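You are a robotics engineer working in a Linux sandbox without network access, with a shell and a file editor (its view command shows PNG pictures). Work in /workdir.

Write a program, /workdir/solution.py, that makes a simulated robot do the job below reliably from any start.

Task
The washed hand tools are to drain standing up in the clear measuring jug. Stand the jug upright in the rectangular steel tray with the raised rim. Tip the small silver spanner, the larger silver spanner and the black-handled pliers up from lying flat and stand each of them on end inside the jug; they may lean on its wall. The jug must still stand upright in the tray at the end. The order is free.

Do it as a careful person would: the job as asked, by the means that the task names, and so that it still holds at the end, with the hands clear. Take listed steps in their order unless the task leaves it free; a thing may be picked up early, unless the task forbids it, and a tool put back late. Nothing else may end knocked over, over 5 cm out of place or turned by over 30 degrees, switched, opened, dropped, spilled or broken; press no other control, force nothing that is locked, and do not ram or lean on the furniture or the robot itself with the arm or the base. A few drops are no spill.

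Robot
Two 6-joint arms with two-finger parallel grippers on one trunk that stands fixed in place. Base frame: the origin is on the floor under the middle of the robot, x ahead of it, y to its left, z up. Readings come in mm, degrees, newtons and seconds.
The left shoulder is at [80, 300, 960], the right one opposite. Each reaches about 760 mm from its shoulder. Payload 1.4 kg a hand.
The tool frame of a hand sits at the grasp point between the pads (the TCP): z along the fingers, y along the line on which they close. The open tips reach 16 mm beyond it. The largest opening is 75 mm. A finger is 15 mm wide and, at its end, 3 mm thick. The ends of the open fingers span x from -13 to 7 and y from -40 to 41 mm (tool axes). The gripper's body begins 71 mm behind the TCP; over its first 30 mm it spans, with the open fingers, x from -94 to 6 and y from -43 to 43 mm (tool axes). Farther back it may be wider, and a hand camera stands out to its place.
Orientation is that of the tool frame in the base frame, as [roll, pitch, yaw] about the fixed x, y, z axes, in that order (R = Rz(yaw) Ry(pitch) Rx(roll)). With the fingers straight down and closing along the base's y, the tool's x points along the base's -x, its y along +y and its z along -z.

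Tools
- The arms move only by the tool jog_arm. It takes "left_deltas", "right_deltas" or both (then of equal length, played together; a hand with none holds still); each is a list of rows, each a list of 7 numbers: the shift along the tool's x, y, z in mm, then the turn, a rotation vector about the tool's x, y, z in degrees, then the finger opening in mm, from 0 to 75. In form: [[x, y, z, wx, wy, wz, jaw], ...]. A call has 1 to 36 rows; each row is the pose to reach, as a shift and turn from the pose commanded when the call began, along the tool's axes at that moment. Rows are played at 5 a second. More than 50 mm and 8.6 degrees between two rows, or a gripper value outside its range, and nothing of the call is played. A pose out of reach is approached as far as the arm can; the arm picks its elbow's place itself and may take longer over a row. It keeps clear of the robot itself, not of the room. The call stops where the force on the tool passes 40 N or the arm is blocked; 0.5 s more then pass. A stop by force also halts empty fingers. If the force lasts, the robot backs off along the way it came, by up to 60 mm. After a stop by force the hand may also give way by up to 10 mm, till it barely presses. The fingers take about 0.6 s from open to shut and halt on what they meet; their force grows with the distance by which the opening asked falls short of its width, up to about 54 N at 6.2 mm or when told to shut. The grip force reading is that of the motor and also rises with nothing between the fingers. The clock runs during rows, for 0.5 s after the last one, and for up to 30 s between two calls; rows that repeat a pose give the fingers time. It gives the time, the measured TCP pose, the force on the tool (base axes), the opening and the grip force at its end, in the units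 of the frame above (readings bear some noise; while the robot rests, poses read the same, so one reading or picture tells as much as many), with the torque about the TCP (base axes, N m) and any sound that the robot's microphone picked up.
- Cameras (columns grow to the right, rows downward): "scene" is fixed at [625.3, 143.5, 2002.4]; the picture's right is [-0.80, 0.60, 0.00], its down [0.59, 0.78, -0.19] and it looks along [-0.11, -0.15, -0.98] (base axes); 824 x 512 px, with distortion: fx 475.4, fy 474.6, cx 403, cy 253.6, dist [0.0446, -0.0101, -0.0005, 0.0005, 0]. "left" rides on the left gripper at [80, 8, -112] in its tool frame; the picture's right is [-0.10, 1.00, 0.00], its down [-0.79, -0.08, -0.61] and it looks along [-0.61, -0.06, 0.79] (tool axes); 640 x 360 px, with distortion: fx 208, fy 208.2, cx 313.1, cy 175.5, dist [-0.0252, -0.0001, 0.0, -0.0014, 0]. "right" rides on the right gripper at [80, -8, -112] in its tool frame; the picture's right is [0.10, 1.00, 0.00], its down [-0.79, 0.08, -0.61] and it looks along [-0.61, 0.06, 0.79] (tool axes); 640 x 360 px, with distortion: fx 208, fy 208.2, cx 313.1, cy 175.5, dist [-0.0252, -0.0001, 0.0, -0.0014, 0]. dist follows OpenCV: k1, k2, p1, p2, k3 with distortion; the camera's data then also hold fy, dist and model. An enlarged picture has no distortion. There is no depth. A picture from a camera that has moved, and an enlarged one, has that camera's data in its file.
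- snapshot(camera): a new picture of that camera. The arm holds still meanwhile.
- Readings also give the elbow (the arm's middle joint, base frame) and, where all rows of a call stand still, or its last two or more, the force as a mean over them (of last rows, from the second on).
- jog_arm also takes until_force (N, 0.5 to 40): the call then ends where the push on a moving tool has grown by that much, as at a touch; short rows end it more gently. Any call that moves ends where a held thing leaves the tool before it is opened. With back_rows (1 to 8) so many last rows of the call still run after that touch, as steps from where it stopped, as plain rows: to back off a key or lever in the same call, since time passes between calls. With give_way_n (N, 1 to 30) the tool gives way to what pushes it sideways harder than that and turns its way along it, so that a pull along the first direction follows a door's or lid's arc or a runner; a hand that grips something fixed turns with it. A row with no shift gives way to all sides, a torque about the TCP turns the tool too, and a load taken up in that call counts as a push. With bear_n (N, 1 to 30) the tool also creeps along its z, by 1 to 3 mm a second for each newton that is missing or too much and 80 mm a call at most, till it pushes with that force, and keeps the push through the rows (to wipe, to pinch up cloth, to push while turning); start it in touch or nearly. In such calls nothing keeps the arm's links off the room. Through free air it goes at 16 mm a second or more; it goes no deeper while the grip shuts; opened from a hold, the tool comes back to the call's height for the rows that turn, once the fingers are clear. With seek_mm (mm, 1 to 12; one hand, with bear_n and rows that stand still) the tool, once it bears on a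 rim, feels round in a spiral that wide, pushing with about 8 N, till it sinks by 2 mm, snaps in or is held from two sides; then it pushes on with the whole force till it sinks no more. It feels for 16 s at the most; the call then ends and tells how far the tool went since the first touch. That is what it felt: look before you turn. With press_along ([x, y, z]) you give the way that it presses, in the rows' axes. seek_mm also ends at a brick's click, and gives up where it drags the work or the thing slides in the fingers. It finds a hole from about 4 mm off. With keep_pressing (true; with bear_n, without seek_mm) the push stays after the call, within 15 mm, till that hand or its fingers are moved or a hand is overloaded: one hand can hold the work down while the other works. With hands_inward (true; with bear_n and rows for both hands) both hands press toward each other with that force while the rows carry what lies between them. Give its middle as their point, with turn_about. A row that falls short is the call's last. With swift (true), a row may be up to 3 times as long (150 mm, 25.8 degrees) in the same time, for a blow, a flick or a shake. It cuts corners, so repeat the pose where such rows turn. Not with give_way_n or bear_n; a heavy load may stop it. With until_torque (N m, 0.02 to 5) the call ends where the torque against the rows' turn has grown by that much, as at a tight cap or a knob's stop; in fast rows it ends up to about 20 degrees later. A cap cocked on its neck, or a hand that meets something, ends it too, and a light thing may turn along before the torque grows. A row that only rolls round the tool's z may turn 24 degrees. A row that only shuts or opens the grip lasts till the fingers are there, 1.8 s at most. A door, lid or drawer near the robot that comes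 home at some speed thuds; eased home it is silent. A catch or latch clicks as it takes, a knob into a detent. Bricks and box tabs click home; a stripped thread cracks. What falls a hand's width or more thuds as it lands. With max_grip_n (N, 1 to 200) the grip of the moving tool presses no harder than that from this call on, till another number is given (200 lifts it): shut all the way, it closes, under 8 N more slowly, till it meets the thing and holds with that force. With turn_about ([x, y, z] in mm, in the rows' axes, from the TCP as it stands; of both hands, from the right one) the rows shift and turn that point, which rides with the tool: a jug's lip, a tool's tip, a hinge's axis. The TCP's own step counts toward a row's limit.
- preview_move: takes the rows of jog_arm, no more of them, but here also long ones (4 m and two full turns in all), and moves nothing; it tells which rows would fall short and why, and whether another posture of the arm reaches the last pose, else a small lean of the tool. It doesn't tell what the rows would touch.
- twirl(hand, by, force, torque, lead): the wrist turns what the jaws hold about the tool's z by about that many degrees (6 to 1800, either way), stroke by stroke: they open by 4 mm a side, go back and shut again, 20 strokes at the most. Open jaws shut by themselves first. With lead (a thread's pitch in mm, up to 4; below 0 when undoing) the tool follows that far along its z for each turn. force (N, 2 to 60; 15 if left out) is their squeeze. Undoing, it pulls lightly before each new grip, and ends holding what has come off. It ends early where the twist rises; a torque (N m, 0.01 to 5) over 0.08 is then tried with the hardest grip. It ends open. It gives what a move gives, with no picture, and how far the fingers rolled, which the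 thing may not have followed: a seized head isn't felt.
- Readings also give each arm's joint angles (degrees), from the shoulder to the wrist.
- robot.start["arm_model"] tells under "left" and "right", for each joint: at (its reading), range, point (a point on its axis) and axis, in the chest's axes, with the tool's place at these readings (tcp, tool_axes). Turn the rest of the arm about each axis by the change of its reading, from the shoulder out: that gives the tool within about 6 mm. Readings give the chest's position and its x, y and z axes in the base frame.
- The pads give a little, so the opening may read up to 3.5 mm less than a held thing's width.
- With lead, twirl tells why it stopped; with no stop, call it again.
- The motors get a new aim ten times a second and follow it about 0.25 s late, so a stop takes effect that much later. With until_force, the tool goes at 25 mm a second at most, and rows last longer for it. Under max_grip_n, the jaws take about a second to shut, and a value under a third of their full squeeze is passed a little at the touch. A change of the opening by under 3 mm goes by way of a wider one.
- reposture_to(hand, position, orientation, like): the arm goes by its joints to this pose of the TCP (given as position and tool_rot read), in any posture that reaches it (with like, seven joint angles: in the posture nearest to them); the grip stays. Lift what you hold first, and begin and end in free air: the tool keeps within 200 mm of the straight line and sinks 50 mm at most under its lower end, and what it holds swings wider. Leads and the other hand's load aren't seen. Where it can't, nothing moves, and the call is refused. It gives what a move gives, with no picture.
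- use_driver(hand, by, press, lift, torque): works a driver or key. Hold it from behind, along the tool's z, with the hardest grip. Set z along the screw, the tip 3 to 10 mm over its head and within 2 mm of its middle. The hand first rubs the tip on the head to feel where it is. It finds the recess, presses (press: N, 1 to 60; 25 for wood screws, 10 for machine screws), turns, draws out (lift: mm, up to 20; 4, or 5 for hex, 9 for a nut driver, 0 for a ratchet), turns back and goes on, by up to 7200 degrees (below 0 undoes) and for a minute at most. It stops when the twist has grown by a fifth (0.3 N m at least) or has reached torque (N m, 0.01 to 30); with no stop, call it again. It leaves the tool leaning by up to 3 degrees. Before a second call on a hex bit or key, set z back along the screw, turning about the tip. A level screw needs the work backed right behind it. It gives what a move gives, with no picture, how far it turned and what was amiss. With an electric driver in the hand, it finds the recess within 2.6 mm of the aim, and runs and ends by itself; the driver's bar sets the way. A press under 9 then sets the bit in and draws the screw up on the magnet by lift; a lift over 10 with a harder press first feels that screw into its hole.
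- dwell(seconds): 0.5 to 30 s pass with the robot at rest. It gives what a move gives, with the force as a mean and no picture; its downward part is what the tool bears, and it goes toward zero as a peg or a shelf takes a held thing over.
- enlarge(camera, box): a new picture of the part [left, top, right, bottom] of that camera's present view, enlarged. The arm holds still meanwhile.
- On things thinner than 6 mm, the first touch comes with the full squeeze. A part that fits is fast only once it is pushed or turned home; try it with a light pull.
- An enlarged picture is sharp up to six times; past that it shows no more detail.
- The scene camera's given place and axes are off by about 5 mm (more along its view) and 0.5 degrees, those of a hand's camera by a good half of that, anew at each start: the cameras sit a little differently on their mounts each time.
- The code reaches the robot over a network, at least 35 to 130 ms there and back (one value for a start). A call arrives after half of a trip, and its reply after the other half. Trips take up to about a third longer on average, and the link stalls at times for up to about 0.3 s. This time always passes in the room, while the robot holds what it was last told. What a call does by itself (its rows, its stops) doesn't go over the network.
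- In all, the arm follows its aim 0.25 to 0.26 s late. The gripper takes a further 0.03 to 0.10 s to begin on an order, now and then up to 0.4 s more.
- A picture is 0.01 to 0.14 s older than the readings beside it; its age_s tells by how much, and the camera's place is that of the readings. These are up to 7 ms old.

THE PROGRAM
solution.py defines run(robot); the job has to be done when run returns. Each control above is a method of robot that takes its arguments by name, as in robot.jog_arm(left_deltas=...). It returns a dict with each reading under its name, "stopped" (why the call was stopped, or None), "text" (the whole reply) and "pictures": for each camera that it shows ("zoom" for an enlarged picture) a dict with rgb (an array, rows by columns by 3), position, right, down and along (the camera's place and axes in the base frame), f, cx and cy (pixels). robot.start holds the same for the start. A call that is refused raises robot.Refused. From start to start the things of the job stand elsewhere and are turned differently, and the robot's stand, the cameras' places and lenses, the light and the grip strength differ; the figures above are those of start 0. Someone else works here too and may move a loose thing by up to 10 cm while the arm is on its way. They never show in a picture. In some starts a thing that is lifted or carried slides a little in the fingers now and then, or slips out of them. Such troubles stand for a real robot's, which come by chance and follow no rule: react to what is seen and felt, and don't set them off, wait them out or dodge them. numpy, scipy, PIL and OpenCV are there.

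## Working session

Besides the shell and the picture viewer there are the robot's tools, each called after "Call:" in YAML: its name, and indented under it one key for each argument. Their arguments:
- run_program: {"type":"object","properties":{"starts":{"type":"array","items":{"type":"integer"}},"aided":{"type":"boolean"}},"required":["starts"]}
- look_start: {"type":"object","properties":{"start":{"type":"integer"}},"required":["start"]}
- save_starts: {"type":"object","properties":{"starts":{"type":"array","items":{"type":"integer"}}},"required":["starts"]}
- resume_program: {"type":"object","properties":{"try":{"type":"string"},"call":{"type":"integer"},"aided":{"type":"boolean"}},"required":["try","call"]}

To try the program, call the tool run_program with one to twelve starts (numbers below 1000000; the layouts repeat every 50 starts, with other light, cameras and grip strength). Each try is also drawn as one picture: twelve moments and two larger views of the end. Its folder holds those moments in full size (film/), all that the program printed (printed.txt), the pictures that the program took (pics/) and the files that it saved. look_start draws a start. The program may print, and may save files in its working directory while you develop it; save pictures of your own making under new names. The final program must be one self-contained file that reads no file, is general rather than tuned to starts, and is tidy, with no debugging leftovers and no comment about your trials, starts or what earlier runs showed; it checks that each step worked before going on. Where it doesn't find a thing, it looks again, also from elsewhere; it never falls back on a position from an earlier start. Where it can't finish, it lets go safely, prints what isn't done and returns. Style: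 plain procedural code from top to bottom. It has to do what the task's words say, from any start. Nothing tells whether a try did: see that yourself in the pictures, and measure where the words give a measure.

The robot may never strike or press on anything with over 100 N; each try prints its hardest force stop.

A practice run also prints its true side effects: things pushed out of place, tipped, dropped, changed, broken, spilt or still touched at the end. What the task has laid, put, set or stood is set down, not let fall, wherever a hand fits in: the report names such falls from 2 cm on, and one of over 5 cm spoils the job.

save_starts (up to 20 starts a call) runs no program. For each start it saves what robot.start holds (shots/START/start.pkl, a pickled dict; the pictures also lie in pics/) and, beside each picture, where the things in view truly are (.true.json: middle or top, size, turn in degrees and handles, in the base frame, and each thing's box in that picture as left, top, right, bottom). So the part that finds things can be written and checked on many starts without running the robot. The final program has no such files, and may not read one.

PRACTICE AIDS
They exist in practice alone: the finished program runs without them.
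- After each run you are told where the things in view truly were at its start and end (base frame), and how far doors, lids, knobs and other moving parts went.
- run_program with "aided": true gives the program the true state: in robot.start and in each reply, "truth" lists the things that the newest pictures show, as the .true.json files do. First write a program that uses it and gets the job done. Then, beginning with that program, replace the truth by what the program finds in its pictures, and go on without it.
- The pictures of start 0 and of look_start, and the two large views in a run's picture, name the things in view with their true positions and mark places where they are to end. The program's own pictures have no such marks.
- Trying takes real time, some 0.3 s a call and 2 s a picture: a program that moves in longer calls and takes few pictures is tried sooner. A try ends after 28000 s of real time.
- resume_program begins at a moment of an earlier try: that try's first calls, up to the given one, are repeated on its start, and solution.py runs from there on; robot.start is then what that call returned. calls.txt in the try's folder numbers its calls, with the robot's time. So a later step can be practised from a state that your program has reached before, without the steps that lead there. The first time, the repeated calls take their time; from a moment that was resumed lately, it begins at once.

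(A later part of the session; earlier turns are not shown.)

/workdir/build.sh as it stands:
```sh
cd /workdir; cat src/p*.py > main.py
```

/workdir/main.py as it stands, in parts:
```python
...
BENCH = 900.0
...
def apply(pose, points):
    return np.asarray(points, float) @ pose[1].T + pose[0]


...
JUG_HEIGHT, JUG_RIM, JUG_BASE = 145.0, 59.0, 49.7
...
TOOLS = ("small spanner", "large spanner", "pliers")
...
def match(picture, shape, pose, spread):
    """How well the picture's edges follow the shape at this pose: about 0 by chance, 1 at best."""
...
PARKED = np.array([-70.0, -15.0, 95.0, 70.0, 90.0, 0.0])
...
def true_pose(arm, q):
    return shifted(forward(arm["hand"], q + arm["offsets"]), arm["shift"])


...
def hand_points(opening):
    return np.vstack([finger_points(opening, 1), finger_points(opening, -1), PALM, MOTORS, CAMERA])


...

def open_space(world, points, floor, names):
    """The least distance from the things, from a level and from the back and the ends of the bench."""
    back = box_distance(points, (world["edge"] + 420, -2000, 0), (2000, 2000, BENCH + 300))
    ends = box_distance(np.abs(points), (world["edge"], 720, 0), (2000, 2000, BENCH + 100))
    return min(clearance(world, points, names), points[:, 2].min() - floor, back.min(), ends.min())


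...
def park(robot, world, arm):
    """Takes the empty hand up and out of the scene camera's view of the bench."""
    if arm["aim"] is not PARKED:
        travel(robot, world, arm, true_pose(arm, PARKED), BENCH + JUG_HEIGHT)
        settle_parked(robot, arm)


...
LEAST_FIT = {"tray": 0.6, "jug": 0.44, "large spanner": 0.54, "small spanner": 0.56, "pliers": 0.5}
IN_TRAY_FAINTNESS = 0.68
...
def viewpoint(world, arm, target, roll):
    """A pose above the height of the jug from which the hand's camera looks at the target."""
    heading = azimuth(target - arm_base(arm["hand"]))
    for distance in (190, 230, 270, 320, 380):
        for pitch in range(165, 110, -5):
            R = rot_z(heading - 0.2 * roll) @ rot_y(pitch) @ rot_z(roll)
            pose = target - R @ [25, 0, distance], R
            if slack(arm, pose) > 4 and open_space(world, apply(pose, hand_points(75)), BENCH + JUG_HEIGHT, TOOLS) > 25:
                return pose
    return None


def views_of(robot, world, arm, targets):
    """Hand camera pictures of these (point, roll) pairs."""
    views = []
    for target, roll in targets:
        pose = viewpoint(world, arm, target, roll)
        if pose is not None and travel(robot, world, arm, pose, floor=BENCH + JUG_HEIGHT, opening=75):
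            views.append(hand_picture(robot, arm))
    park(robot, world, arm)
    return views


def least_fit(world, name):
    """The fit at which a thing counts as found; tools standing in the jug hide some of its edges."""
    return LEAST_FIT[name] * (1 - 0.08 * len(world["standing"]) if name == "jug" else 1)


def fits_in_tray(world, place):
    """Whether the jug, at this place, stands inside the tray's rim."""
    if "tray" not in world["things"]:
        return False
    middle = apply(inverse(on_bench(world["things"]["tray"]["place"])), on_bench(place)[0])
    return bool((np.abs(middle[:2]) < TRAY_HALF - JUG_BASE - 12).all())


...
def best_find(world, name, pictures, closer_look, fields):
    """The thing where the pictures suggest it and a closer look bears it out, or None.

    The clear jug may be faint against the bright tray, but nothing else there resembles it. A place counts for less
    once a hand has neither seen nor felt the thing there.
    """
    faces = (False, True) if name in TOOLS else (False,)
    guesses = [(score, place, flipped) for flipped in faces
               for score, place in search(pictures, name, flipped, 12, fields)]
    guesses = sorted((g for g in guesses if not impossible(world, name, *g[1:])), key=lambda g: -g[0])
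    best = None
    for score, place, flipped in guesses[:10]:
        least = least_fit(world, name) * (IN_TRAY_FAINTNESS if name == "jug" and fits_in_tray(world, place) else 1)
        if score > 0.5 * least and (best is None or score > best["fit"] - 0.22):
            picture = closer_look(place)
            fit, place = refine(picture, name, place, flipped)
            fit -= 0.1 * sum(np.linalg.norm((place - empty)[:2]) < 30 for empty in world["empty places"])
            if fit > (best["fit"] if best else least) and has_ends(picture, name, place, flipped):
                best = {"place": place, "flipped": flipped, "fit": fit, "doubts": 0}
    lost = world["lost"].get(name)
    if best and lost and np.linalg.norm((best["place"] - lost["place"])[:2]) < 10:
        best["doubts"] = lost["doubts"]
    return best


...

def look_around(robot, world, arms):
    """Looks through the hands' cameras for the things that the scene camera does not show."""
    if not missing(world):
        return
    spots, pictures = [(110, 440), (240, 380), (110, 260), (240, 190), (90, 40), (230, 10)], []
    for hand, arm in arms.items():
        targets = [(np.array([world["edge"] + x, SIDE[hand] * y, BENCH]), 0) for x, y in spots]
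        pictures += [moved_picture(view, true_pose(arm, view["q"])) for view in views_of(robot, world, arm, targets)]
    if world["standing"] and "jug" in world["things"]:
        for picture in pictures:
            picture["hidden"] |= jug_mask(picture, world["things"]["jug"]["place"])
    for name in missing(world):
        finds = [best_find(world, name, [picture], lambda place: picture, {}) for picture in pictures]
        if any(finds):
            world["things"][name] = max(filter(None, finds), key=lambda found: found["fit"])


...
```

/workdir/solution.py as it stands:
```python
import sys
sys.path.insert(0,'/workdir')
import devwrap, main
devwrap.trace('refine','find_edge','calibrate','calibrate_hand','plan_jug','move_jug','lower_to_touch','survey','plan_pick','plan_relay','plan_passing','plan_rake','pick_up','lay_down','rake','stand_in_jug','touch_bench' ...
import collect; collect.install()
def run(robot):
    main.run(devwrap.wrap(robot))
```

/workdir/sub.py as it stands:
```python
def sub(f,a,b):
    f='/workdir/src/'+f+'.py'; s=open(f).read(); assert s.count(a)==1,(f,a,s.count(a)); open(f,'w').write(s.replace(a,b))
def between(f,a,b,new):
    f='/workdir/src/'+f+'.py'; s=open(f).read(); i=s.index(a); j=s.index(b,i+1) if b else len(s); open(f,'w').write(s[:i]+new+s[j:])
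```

View /workdir/pics/mont.png

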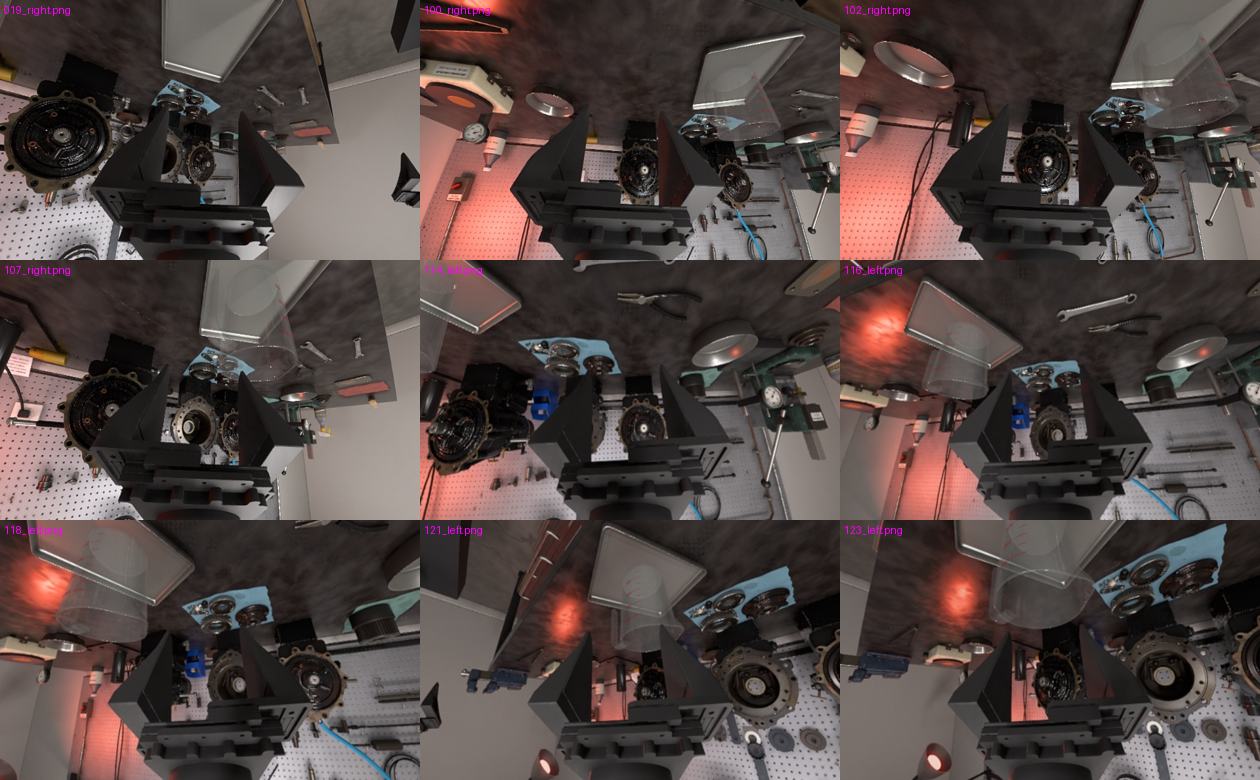

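```bash
cd /workdir; grep -n "JUG_HEIGHT" src/p[4-9].py; cat > e3.py <<'EOF'
from sub import *
sub('p4','''def open_space(world, points, floor, names):''','''def top_level(world):
    """The height of the jug's rim or, while its place is not known, of the tools that stand in it."""
    return BENCH + JUG_HEIGHT + (40 if world["standing"] and "jug" not in world["things"] else 0)


def open_space(world, points, floor, names):''')
sub('p4','''true_pose(arm, PARKED), BENCH + JUG_HEIGHT)''','''true_pose(arm, PARKED), top_level(world))''')
sub('p5','''apply(pose, hand_points(75)), BENCH + JUG_HEIGHT, TOOLS)''','''apply(pose, hand_points(75)), top_level(world), TOOLS)''')
sub('p5','''floor=BENCH + JUG_HEIGHT, opening=75''','''top_level(world), opening=75''')
sub('p5','''        if any(finds):
            world["things"][name] = max(filter(None, finds), key=lambda found: found["fit"])
''','''        finds = [found for found in finds if found]
        if finds:
            world["things"][name] = max(finds, key=lambda found: found["fit"] + 0.1 * agreeing(found, finds))
''')
sub('p5','''def look_around(robot, world, arms):''','''def agreeing(found, finds):
    """How many of the finds from different views lie at the place of this one."""
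    return sum(np.linalg.norm((other["place"] - found["place"])[:2]) < 20 for other in finds)


def look_around(robot, world, arms):''')
EOF
python e3.py; sh build.sh; awk 'length>120' main.py; python -c "import main"
```

```text
src/p4.py:11:    radius = np.interp(p[:, 2], [0, JUG_HEIGHT], [JUG_BASE, JUG_RIM])
src/p4.py:12:    wall = np.hypot(np.hypot(p[:, 0], p[:, 1]) - radius, np.maximum(p[:, 2] - JUG_HEIGHT, 0))
src/p4.py:231:        travel(robot, world, arm, true_pose(arm, PARKED), BENCH + JUG_HEIGHT)
src/p5.py:18:    height = JUG_HEIGHT / 2 if name == "jug" else 0
src/p5.py:36:            if slack(arm, pose) > 4 and open_space(world, apply(pose, hand_points(75)), BENCH + JUG_HEIGHT, TOOLS) > 25:
src/p5.py:46:        if pose is not None and travel(robot, world, arm, pose, floor=BENCH + JUG_HEIGHT, opening=75):
src/p5.py:158:    body = np.vstack([arc(0, 0, JUG_BASE, 0), arc(0, 0, JUG_RIM, JUG_HEIGHT)])
src/p6.py:22:    taper, slope = (JUG_RIM - JUG_BASE) / JUG_HEIGHT, np.tan(np.radians(tilt))
src/p6.py:26:    corner = np.array([JUG_RIM - 2 - taper * depth, -way * ahead, JUG_HEIGHT - depth])
src/p6.py:111:    if not travel(robot, world, arm, shifted(grasp, 75 * UP), BENCH + JUG_HEIGHT, opening=PINCH_OPENING):
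```

Call:
run_program:
  starts: [47,619,616]
  aided: true

```text
start 47: the program ran to its end; ended at 563 s after 380 calls; force stops 0; side effects: none; picture: runs/066_start47/film.png
truly, at the start (base frame, mm): measuring jug middle [576.0, -279.0, 972.0], turned -38.0 degrees; drying tray top [472.0, -17.0, 901.0], turned -28.0 degrees; spanner middle [385.0, 307.0, 903.0], turned 88.0 degrees; oil jug top [564.0, -270.0, 904.0], turned -38.0 degrees; spanner middle [480.0, 300.0, 904.0], turned -90.0 degrees; circlip pliers middle [565.0, 319.0, 905.0], turned -79.0 degrees; pliers handle middle [532.0, 332.0, 906.0], turned to -0.0 degrees (shut 0.0, open 14.0); steel tongs middle [466.0, -686.0, 908.0], turned -90.0 degrees; drying tray middle [472.0, -17.0, 909.0], turned -28.0 degrees; spanners drawer middle [510.0, -350.0, 740.0], slid to 0.0 (shut 0.0, open 400.0); neutral switch middle [689.0, 104.0, 910.0], turned -135.0 degrees; pump drive gear middle [711.0, 154.0, 907.0], turned -96.0 degrees
truly, at the end (base frame, mm): measuring jug middle [486.0, -30.0, 976.0], turned -36.0 degrees; drying tray top [472.0, -17.0, 901.0], turned -28.0 degrees; spanner middle [508.0, -31.0, 977.0], turned 166.0 degrees; oil jug top [474.0, -21.0, 908.0], turned -36.0 degrees; spanner middle [470.0, -57.0, 992.0], turned -99.0 degrees; circlip pliers middle [499.0, -34.0, 995.0], turned 167.0 degrees; steel tongs middle [466.0, -686.0, 908.0], turned -90.0 degrees; inspection cover middle [450.0, 710.0, 904.0], turned -90.0 degrees
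truly, parts that move: pliers handle turns from 0 (shut) to 14 (open) degrees: -0 at the start, -0 to -0 on the way, -0 at the end; spanners drawer slides from 0 (shut) to 400 (open) mm: 0 at the start, 0 to 0 on the way, 0 at the end; bolted input shaft turns from 0 (shut) to 360 (open) degrees: 0 at the start, 0 to 0 on the way, 0 at the end; bolt shank slides from 0 (shut) to 63 (open) mm: 0 at the start, 0 to 0 on the way, 0 at the end; bearings drawer slides from 0 (shut) to 400 (open) mm: 0 at the start, 0 to 0 on the way, 0 at the end; bolt shank slides from 0 (shut) to 42 (open) mm: 0 at the start, 0 to 0 on the way, 0 at the end; outer mounting bolt turns from 0 (shut) to 9474 (open) degrees: 0 at the start, 0 to 0 on the way, 0 at the end; hosed input shaft turns from 0 (shut) to 360 (open) degrees: -0 at the start, -0 to -0 on the way, -0 at the end
The jug stands in the tray with all three tools in it.

start 619: the program ran to its end; ended at 761 s after 525 calls; force stops 0; side effects: none; picture: runs/066_start619/film.png
truly, at the start (base frame, mm): measuring jug middle [591.0, -380.0, 972.0], turned -30.0 degrees; drying tray top [587.0, -60.0, 901.0], turned -31.0 degrees; spanner middle [498.0, 332.0, 903.0], turned 79.0 degrees; oil jug top [578.0, -373.0, 904.0], turned -30.0 degrees; spanner middle [597.0, 254.0, 904.0], turned 54.0 degrees; circlip pliers middle [726.0, 241.0, 905.0], turned 78.0 degrees; pliers handle middle [752.0, 217.0, 906.0], turned to -0.0 degrees (shut 0.0, open 14.0); drying tray middle [587.0, -60.0, 909.0], turned -31.0 degrees; spanners drawer middle [660.0, -400.0, 740.0], slid to 0.0 (shut 0.0, open 400.0); inspection cover middle [600.0, 660.0, 904.0], turned -90.0 degrees
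truly, at the end (base frame, mm): measuring jug middle [581.0, -60.0, 976.0], turned -42.0 degrees; drying tray top [589.0, -53.0, 901.0], turned -29.0 degrees; spanner middle [596.0, -71.0, 976.0], turned 138.0 degrees; oil jug top [570.0, -50.0, 908.0], turned -42.0 degrees; spanner middle [584.0, -60.0, 986.0], turned 156.0 degrees; circlip pliers middle [571.0, -60.0, 987.0], turned 163.0 degrees
truly, parts that move: pliers handle turns from 0 (shut) to 14 (open) degrees: -0 at the start, -0 to 5.7 on the way, 1.5 at the end; spanners drawer slides from 0 (shut) to 400 (open) mm: 0 at the start, 0 to 0 on the way, 0 at the end; bolted input shaft turns from 0 (shut) to 360 (open) degrees: 0 at the start, 0 to 0 on the way, 0 at the end; bearings drawer slides from 0 (shut) to 400 (open) mm: 0 at the start, 0 to 0 on the way, 0 at the end
Looking again: the large spanner slipped out of the fingers.
Looking again: the pliers found no room in the jug.
Looking again: the pliers found no room in the jug.
Looking again: the pliers did not show under the hand.
The jug stands in the tray with all three tools in it.

start 616: the program ran to its end; ended at 684 s after 499 calls; force stops 0; side effects: none; picture: runs/066_start616/film.png
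truly, at the start (base frame, mm): measuring jug middle [559.0, -272.0, 972.0], turned 176.0 degrees; drying tray top [480.0, 45.0, 901.0], turned -153.0 degrees; spanner middle [384.0, 437.0, 903.0], turned 84.0 degrees; oil jug top [574.0, -273.0, 904.0], turned 176.0 degrees; spanner middle [470.0, 373.0, 904.0], turned -84.0 degrees; circlip pliers middle [561.0, 455.0, 905.0], turned -95.0 degrees; steel tongs middle [466.0, -636.0, 908.0], turned -90.0 degrees; pliers handle middle [533.0, 476.0, 906.0], turned to -0.0 degrees (shut 0.0, open 14.0); drying tray middle [480.0, 45.0, 909.0], turned -153.0 degrees; neutral switch middle [689.0, 154.0, 910.0], turned -135.0 degrees; spanners drawer middle [510.0, -300.0, 740.0], slid to 0.0 (shut 0.0, open 400.0); pump drive gear middle [711.0, 204.0, 907.0], turned -96.0 degrees; pump ring gear middle [716.0, 204.0, 907.0], turned -95.0 degrees; breather middle [692.0, 133.0, 907.0], turned 37.0 degrees; washer middle [690.0, 112.0, 901.0], turned -90.0 degrees
truly, at the end (base frame, mm): measuring jug middle [480.0, 25.0, 976.0], turned -96.0 degrees; drying tray top [480.0, 45.0, 901.0], turned -153.0 degrees; spanner middle [513.0, 47.0, 976.0], turned 178.0 degrees; oil jug top [481.0, 40.0, 908.0], turned -96.0 degrees; spanner middle [485.0, 36.0, 982.0], turned -47.0 degrees; circlip pliers middle [493.0, 34.0, 1008.0], turned 160.0 degrees; steel tongs middle [466.0, -636.0, 908.0], turned -90.0 degrees; inspection cover middle [450.0, 760.0, 904.0], turned -90.0 degrees
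truly, parts that move: pliers handle turns from 0 (shut) to 14 (open) degrees: -0 at the start, -0 to 1.9 on the way, -0 at the end; spanners drawer slides from 0 (shut) to 400 (open) mm: 0 at the start, 0 to 0 on the way, 0 at the end; bolted input shaft turns from 0 (shut) to 360 (open) degrees: 0 at the start, 0 to 0 on the way, 0 at the end; bolt shank slides from 0 (shut) to 63 (open) mm: 0 at the start, 0 to 0 on the way, 0 at the end; inner mounting bolt turns from 0 (shut) to 14283 (open) degrees: 0 at the start, 0 to 0 on the way, 0 at the end; heater dial turns from 0 (shut) to 90 (open) degrees: 0 at the start, 0 to 0 on the way, 0 at the end; bolt shank slides from 0 (shut) to 42 (open) mm: 0 at the start, 0 to 0 on the way, 0 at the end; outer mounting bolt turns from 0 (shut) to 9474 (open) degrees: 0 at the start, 0 to 0 on the way, 0 at the end
The jug stands in the tray with all three tools in it.
```

```bash
cd /workdir; ls runs | tail -4; python hi.py 066_start619 | cut -c1-150; python hi.py 066_start616 | tail -14
```

```text
065_start616
066_start47
066_start616
066_start619
== 066_start619
27 CAL right [0.5 -0. 0.1 -0.2 0.9 -2.2] [2. 5.1 -1.3] (0.47,0.66)
45 CAL [0.4 -0. -0.6 -2.3 0.5 -2.1] [-10.6 -3.6 -1.7] (0.44,0.61)
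47 still_there(right jug) -> True 
53 still_there(right tray) -> True 
62 move_jug -> None 
69 plan_relay(small) -> (grip(a20 b0 [36.2 0. 16.7]),[543. 350. 75.]) 
72 hover(small {place:[499.8 328.4 79. ] ([506.8 363.9 916.7],.)) -> (0.60,([509.2 363.4 916.7],.)) 
96 lay_down -> None 
104 plan_pick(small -4.50) -> grip(a24 b0 [-50.7 0. 16.7]) 
109 WATCH [423.2 -279.4 1142.6]
112 hover(small {place:[554. 386.4 75. ] ([540.9 337.4 916.7],.)) -> (0.44,([546.2 348.2 916.7],.)) 
125 still_there(jug) -> True 
126 SIDE small fit 0.27 turn [-0.7 0.6 -0.3] foot moved 1 tilt plan 99 est 99 true 101 [-0.1 1.2 7.6]
146 lower_into_jug -> -7.24 
165 change_in_jug -> 1675.76 
165 put_in_jug -> None 
170 plan_pick(large -4.50) -> grip(a18 b0 [-59.3 0. 16.8]) 
175 WATCH [415.3 -275.4 1142.5]
178 hover(large {place:[598.5 250.1 53.1] ([562.9 202.6 916.8],.)) -> (0.63,([566.7 199.7 916.8],.)) 
189 stopped in row 11 (left hand): the held thing left the tool; the commanded pose is now the
189 pick_up -> the large slipped out of the fingers 
189 put_in_jug -> the large slipped out of the fingers 
199 plan_pick(large -4.50) -> grip(a18 b0 [-59.3 0. 16.8]) 
204 WATCH [415.8 -275.6 1142.4]
207 hover(large {place:[597. 244.5 53.6] ([561.8 196.7 916.8],.)) -> (0.65,([565.2 193.4 916.8],.)) 
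221 still_there(jug) -> True 
222 SIDE large fit 0.24 turn [9.5 -9.9 4. ] foot moved 25 tilt plan 102 est 112 true 110 [-0.9 -0.1 -1.2]
224 still_there(jug) -> True 
225 SIDE large fit 0.34 turn [5.5 -8.7 2.3] foot moved 22 tilt plan 95 est 104 true 103 [-1.8 -1.9 -1.4]
242 lower_into_jug -> 1.39 
261 change_in_jug -> 1562.14 
261 put_in_jug -> None 
265 plan_rake(pliers 190) -> (([736.1 194. 914.2],.),[-69.8 12.9 0. ],0,[708. 237.5 51. ]) 
268 hover(pliers {place:[746.8 235.9 79.5] ([736.1 194. 914.2],.)) -> (0.59,([736.1 194. 914.2],.)) 
286 rake -> None 
289 plan_relay(pliers) -> (grip(a-38 b20 [-46.6 39.8 18.3]),[643. 240. 60.]) 
291 hover(pliers {place:[699.1 237.6 69.3] ([645.4 208. 918.3],.)) -> (0.50,([645.4 208. 918.3],.)) 
316 lay_down -> None 
321 plan_pick(pliers -4.50) -> grip(a16 b-10 [-65.7 40.5 17.9]) 
326 WATCH [415.6 -274.3 1143.1]
329 hover(pliers {place:[649.1 232.7 54.9] ([578.2 202.3 917.9],.)) -> (0.62,([576.4 203.5 917.9],.)) 
345 still_there(jug) -> True 
346 SIDE pliers fit 0.44 turn [-5.1 -22.2 -2.5] foot moved 56 tilt plan 98 est 120 true 115 [2.6 -1. 2. ]
359 lay_down -> None 
359 stand_in_jug -> the pliers found no room in the jug 
368 put_in_jug -> the pliers found no room in the jug 
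372 plan_pick(pliers -4.50) -> grip(a24 b-10 [-67.5 40.6 17.8]) 
377 WATCH [364.1 -228.4 1139.3]
380 hover(pliers {place:[656.7 226.2 53.5] ([583.9 196.1 917.8],.)) -> (0.63,([584.6 196. 917.8],.)) 
395 still_there(jug) -> True 
396 SIDE pliers fit 0.30 turn [-8.4 -20.2 -5.6] foot moved 48 tilt plan 99 est 119 true 111 [-1.2 5.4 0.1]
409 lay_down -> None 
409 stand_in_jug -> the pliers found no room in the jug 
418 put_in_jug -> the pliers found no room in the jug 
422 plan_relay(pliers) -> (grip(a-38 b0 [-48.1 35.7 16.6]),[593. 240. 60.]) 
424 hover(pliers {place:[662.6 219.6 52.6] ([605. 203.1 916.6],.)) -> (0.42,([605. 203.1 916.6],.)) 
424 pick_up -> the pliers did not show under the hand 
429 plan_relay(pliers) -> (grip(a-38 b0 [-48.1 35.7 16.6]),[593. 240. 60.]) 
431 hover(pliers {place:[662.7 219.6 52.5] ([605. 203.2 916.6],.)) -> (0.45,([605. 203.2 916.6],.)) 
455 lay_down -> None 
460 plan_pick(pliers -4.50) -> grip(a8 b-10 [-63.8 -15.9 17.7]) 
465 WATCH [416. -275.5 1142.6]
468 hover(pliers {place:[601.1 237.6 57. ] ([579.7 175.4 917.7],.)) -> (0.64,([582.3 173.5 917.7],.)) 
484 still_there(jug) -> True 
485 SIDE pliers fit 0.42 turn [-2.8 -1.8 -0.4] foot moved 6 tilt plan 89 est 91 true 90 [-5.4 3.8 1.5]
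503 lower_into_jug -> -2.10 
522 change_in_jug -> 3877.97 
522 put_in_jug -> None 
jug[581,-60,976]y-42t0z904 small[596,-71,976]y138t74z907 large[584,-60,986]y156t63z906 pliers[571,-60,987]y163t58z906
271 change_in_jug -> 2618.13 
271 put_in_jug -> None 
317 plan_relay(pliers) -> (grip(a10 b-10 [-37.4 -19.5 17.8]),[524. 460. 285.]) 
320 hover(pliers {place:[547.2 454.5 265.3] ([530.8 493.4 917.8],.)) -> (0.52,([531.6 492.6 917.8],.)) 
346 lay_down -> None 
394 plan_pick(pliers -4.50) -> grip(a8 b10 [-64.1 -19.8 17.7]) 
400 WATCH [422.9 -189.4 1119.9]
402 hover(pliers {place:[528.8 462.1 288.2] ([489.9 516.7 917.7],.)) -> (0.58,([492.4 509.8 917.7],.)) 
418 still_there(jug) -> True 
419 SIDE pliers fit 0.46 turn [8. 1.3 1.1] foot moved 7 tilt plan 79 est 78 true 81 [-0.6 -1.7 1.9]
434 lower_into_jug -> 14.07 
454 change_in_jug -> 3229.21 
454 put_in_jug -> None 
jug[480,25,976]y-96t0z904 small[513,47,976]y178t74z907 large[485,36,982]y-47t55z908 pliers[493,34,1008]y160t60z926
```

```bash
cd /workdir; python - <<'EOF'
import re
for run in ('065_start616','066_start616','066_start47'):
    L=open(f'runs/{run}/log.txt').read().split('\n'); cur=[]; out=[]
    for l in L:
        m=re.match(r'refine\(pic jug .*-> \((-?[\d.]+),\[ *(-?[\d.]+) +(-?[\d.]+) +(-?[\d.]+)',l)
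        if m: cur.append(tuple(float(x) for x in m.groups()))
        if l.startswith(('survey','look_around')) and cur:
            c=sorted(cur,reverse=True); t=(480,45) if '616' in run else (475,-20)
            near=[x for x in c if abs(x[1]-t[0])<15 and abs(x[2]-t[1])<15]; far=[x for x in c if x not in near]
            print(run,l[:6],'near',[x[0] for x in near[:4]],'far',[(x[0],int(x[1]),int(x[2])) for x in far[:2]]); cur=[]
EOF
```

```text
065_start616 survey near [] far [(0.65, 583, -273)]
065_start616 survey near [] far [(0.65, 583, -273)]
065_start616 survey near [] far [(0.65, 583, -273)]
065_start616 survey near [0.0, 0.0, 0.0] far [(0.67, 583, -273), (0.0, 566, 56)]
065_start616 look_a near [0.4, 0.39, 0.39, 0.38] far [(0.28, 355, -56), (0.26, 717, -494)]
065_start616 survey near [0.0, 0.0, 0.0] far [(0.0, 566, 56), (0.0, 548, 94)]
065_start616 look_a near [0.4, 0.4, 0.39, 0.36] far [(0.26, 585, -56), (0.26, 367, -78)]
065_start616 survey near [0.42, 0.0, 0.0, 0.0] far [(0.25, 485, 190), (0.0, 566, 56)]
065_start616 look_a near [0.36, 0.33, 0.32, 0.31] far [(0.23, 586, -54), (0.21, 559, -55)]
065_start616 survey near [0.0, 0.0, 0.0, 0.0] far [(0.25, 485, 190), (0.0, 566, 56)]
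065_start616 survey near [] far [(0.24, 485, 190), (0.0, 566, 56)]
065_start616 look_a near [0.32, 0.32, 0.32, 0.32] far [(0.23, 587, -57), (0.21, 554, -50)]
065_start616 survey near [0.0, 0.0, 0.0, 0.0] far [(0.24, 485, 190), (0.22, 535, 116)]
065_start616 look_a near [0.31, 0.3, 0.27, 0.26] far [(0.24, 480, 62), (0.23, 552, -74)]
065_start616 survey near [0.0, 0.0, 0.0] far [(0.24, 485, 191), (0.22, 535, 116)]
065_start616 look_a near [0.31, 0.3, 0.3, 0.27] far [(0.26, 359, 124), (0.25, 480, 61)]
065_start616 survey near [0.35, 0.31, 0.0, 0.0] far [(0.24, 486, 191), (0.24, 462, 48)]
066_start616 survey near [] far [(0.65, 583, -273)]
066_start616 survey near [] far [(0.65, 583, -273)]
066_start616 survey near [] far [(0.65, 583, -273)]
066_start616 survey near [0.0, 0.0, 0.0] far [(0.66, 583, -273), (0.0, 566, 56)]
066_start616 look_a near [0.44, 0.41, 0.38, 0.38] far [(0.28, 491, 29), (0.26, 351, -56)]
066_start616 survey near [0.43, 0.42, 0.0, 0.0] far [(0.25, 485, 190), (0.0, 566, 56)]
066_start616 look_a near [0.38, 0.37, 0.37, 0.35] far [(0.21, 608, 89), (0.2, 540, -66)]
066_start616 survey near [0.29, 0.0, 0.0, 0.0] far [(0.24, 485, 190), (0.23, 535, 115)]
066_start616 look_a near [0.34, 0.33, 0.33, 0.32] far [(0.21, 353, 110), (0.2, 609, 91)]
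066_start616 survey near [0.0, 0.0, 0.0] far [(0.24, 485, 190), (0.23, 535, 116)]
066_start616 look_a near [0.34, 0.3, 0.3, 0.29] far [(0.22, 537, 125), (0.2, 608, 90)]
066_start616 survey near [0.28, 0.0, 0.0, 0.0] far [(0.24, 485, 190), (0.23, 535, 117)]
066_start616 look_a near [0.29, 0.28, 0.28, 0.27] far [(0.24, 600, -42), (0.21, 567, 37)]
066_start47 survey near [] far [(0.65, 563, -265)]
066_start47 survey near [] far [(0.65, 563, -265)]
066_start47 survey near [] far [(0.65, 563, -265)]
066_start47 survey near [0.23, 0.23, 0.23] far [(0.63, 563, -265), (0.3, 666, -476)]
066_start47 look_a near [0.38, 0.37, 0.35, 0.34] far [(0.27, 770, -298), (0.27, 345, 74)]
066_start47 survey near [0.3, 0.26, 0.26, 0.26] far [(0.25, 399, -132)]
066_start47 look_a near [0.37, 0.36, 0.35, 0.35] far [(0.21, 352, 73), (0.19, 535, -100)]
066_start47 survey near [0.28, 0.21, 0.21, 0.21] far [(0.2, 424, -18)]
066_start47 look_a near [0.34, 0.34, 0.32, 0.32] far [(0.21, 520, -87), (0.21, 353, -91)]
066_start47 survey near [0.38, 0.18, 0.17, 0.17] far [(0.27, 527, -28), (0.23, 428, -18)]
```

```bash
cd /workdir; cat > e4.py <<'EOF'
from sub import *
sub('p5','''        least = least_fit(world, name) * (IN_TRAY_FAINTNESS if name == "jug" and fits_in_tray(world, place) else 1)
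''','''        faint = name == "jug" and fits_in_tray(world, place)
        least = IN_TRAY_FAINTNESS * least_fit(world, name) if faint else LEAST_FIT[name]
''')
EOF
python e4.py; sh build.sh; awk 'length>120' main.py; python -c "import main"; python -m pyflakes main.py 2>/dev/null; cp main.py solution.py; cp main.py keep/solution_v11.py; rm -rf src_v11; cp -r src src_v11
```

```text
(no output)
```

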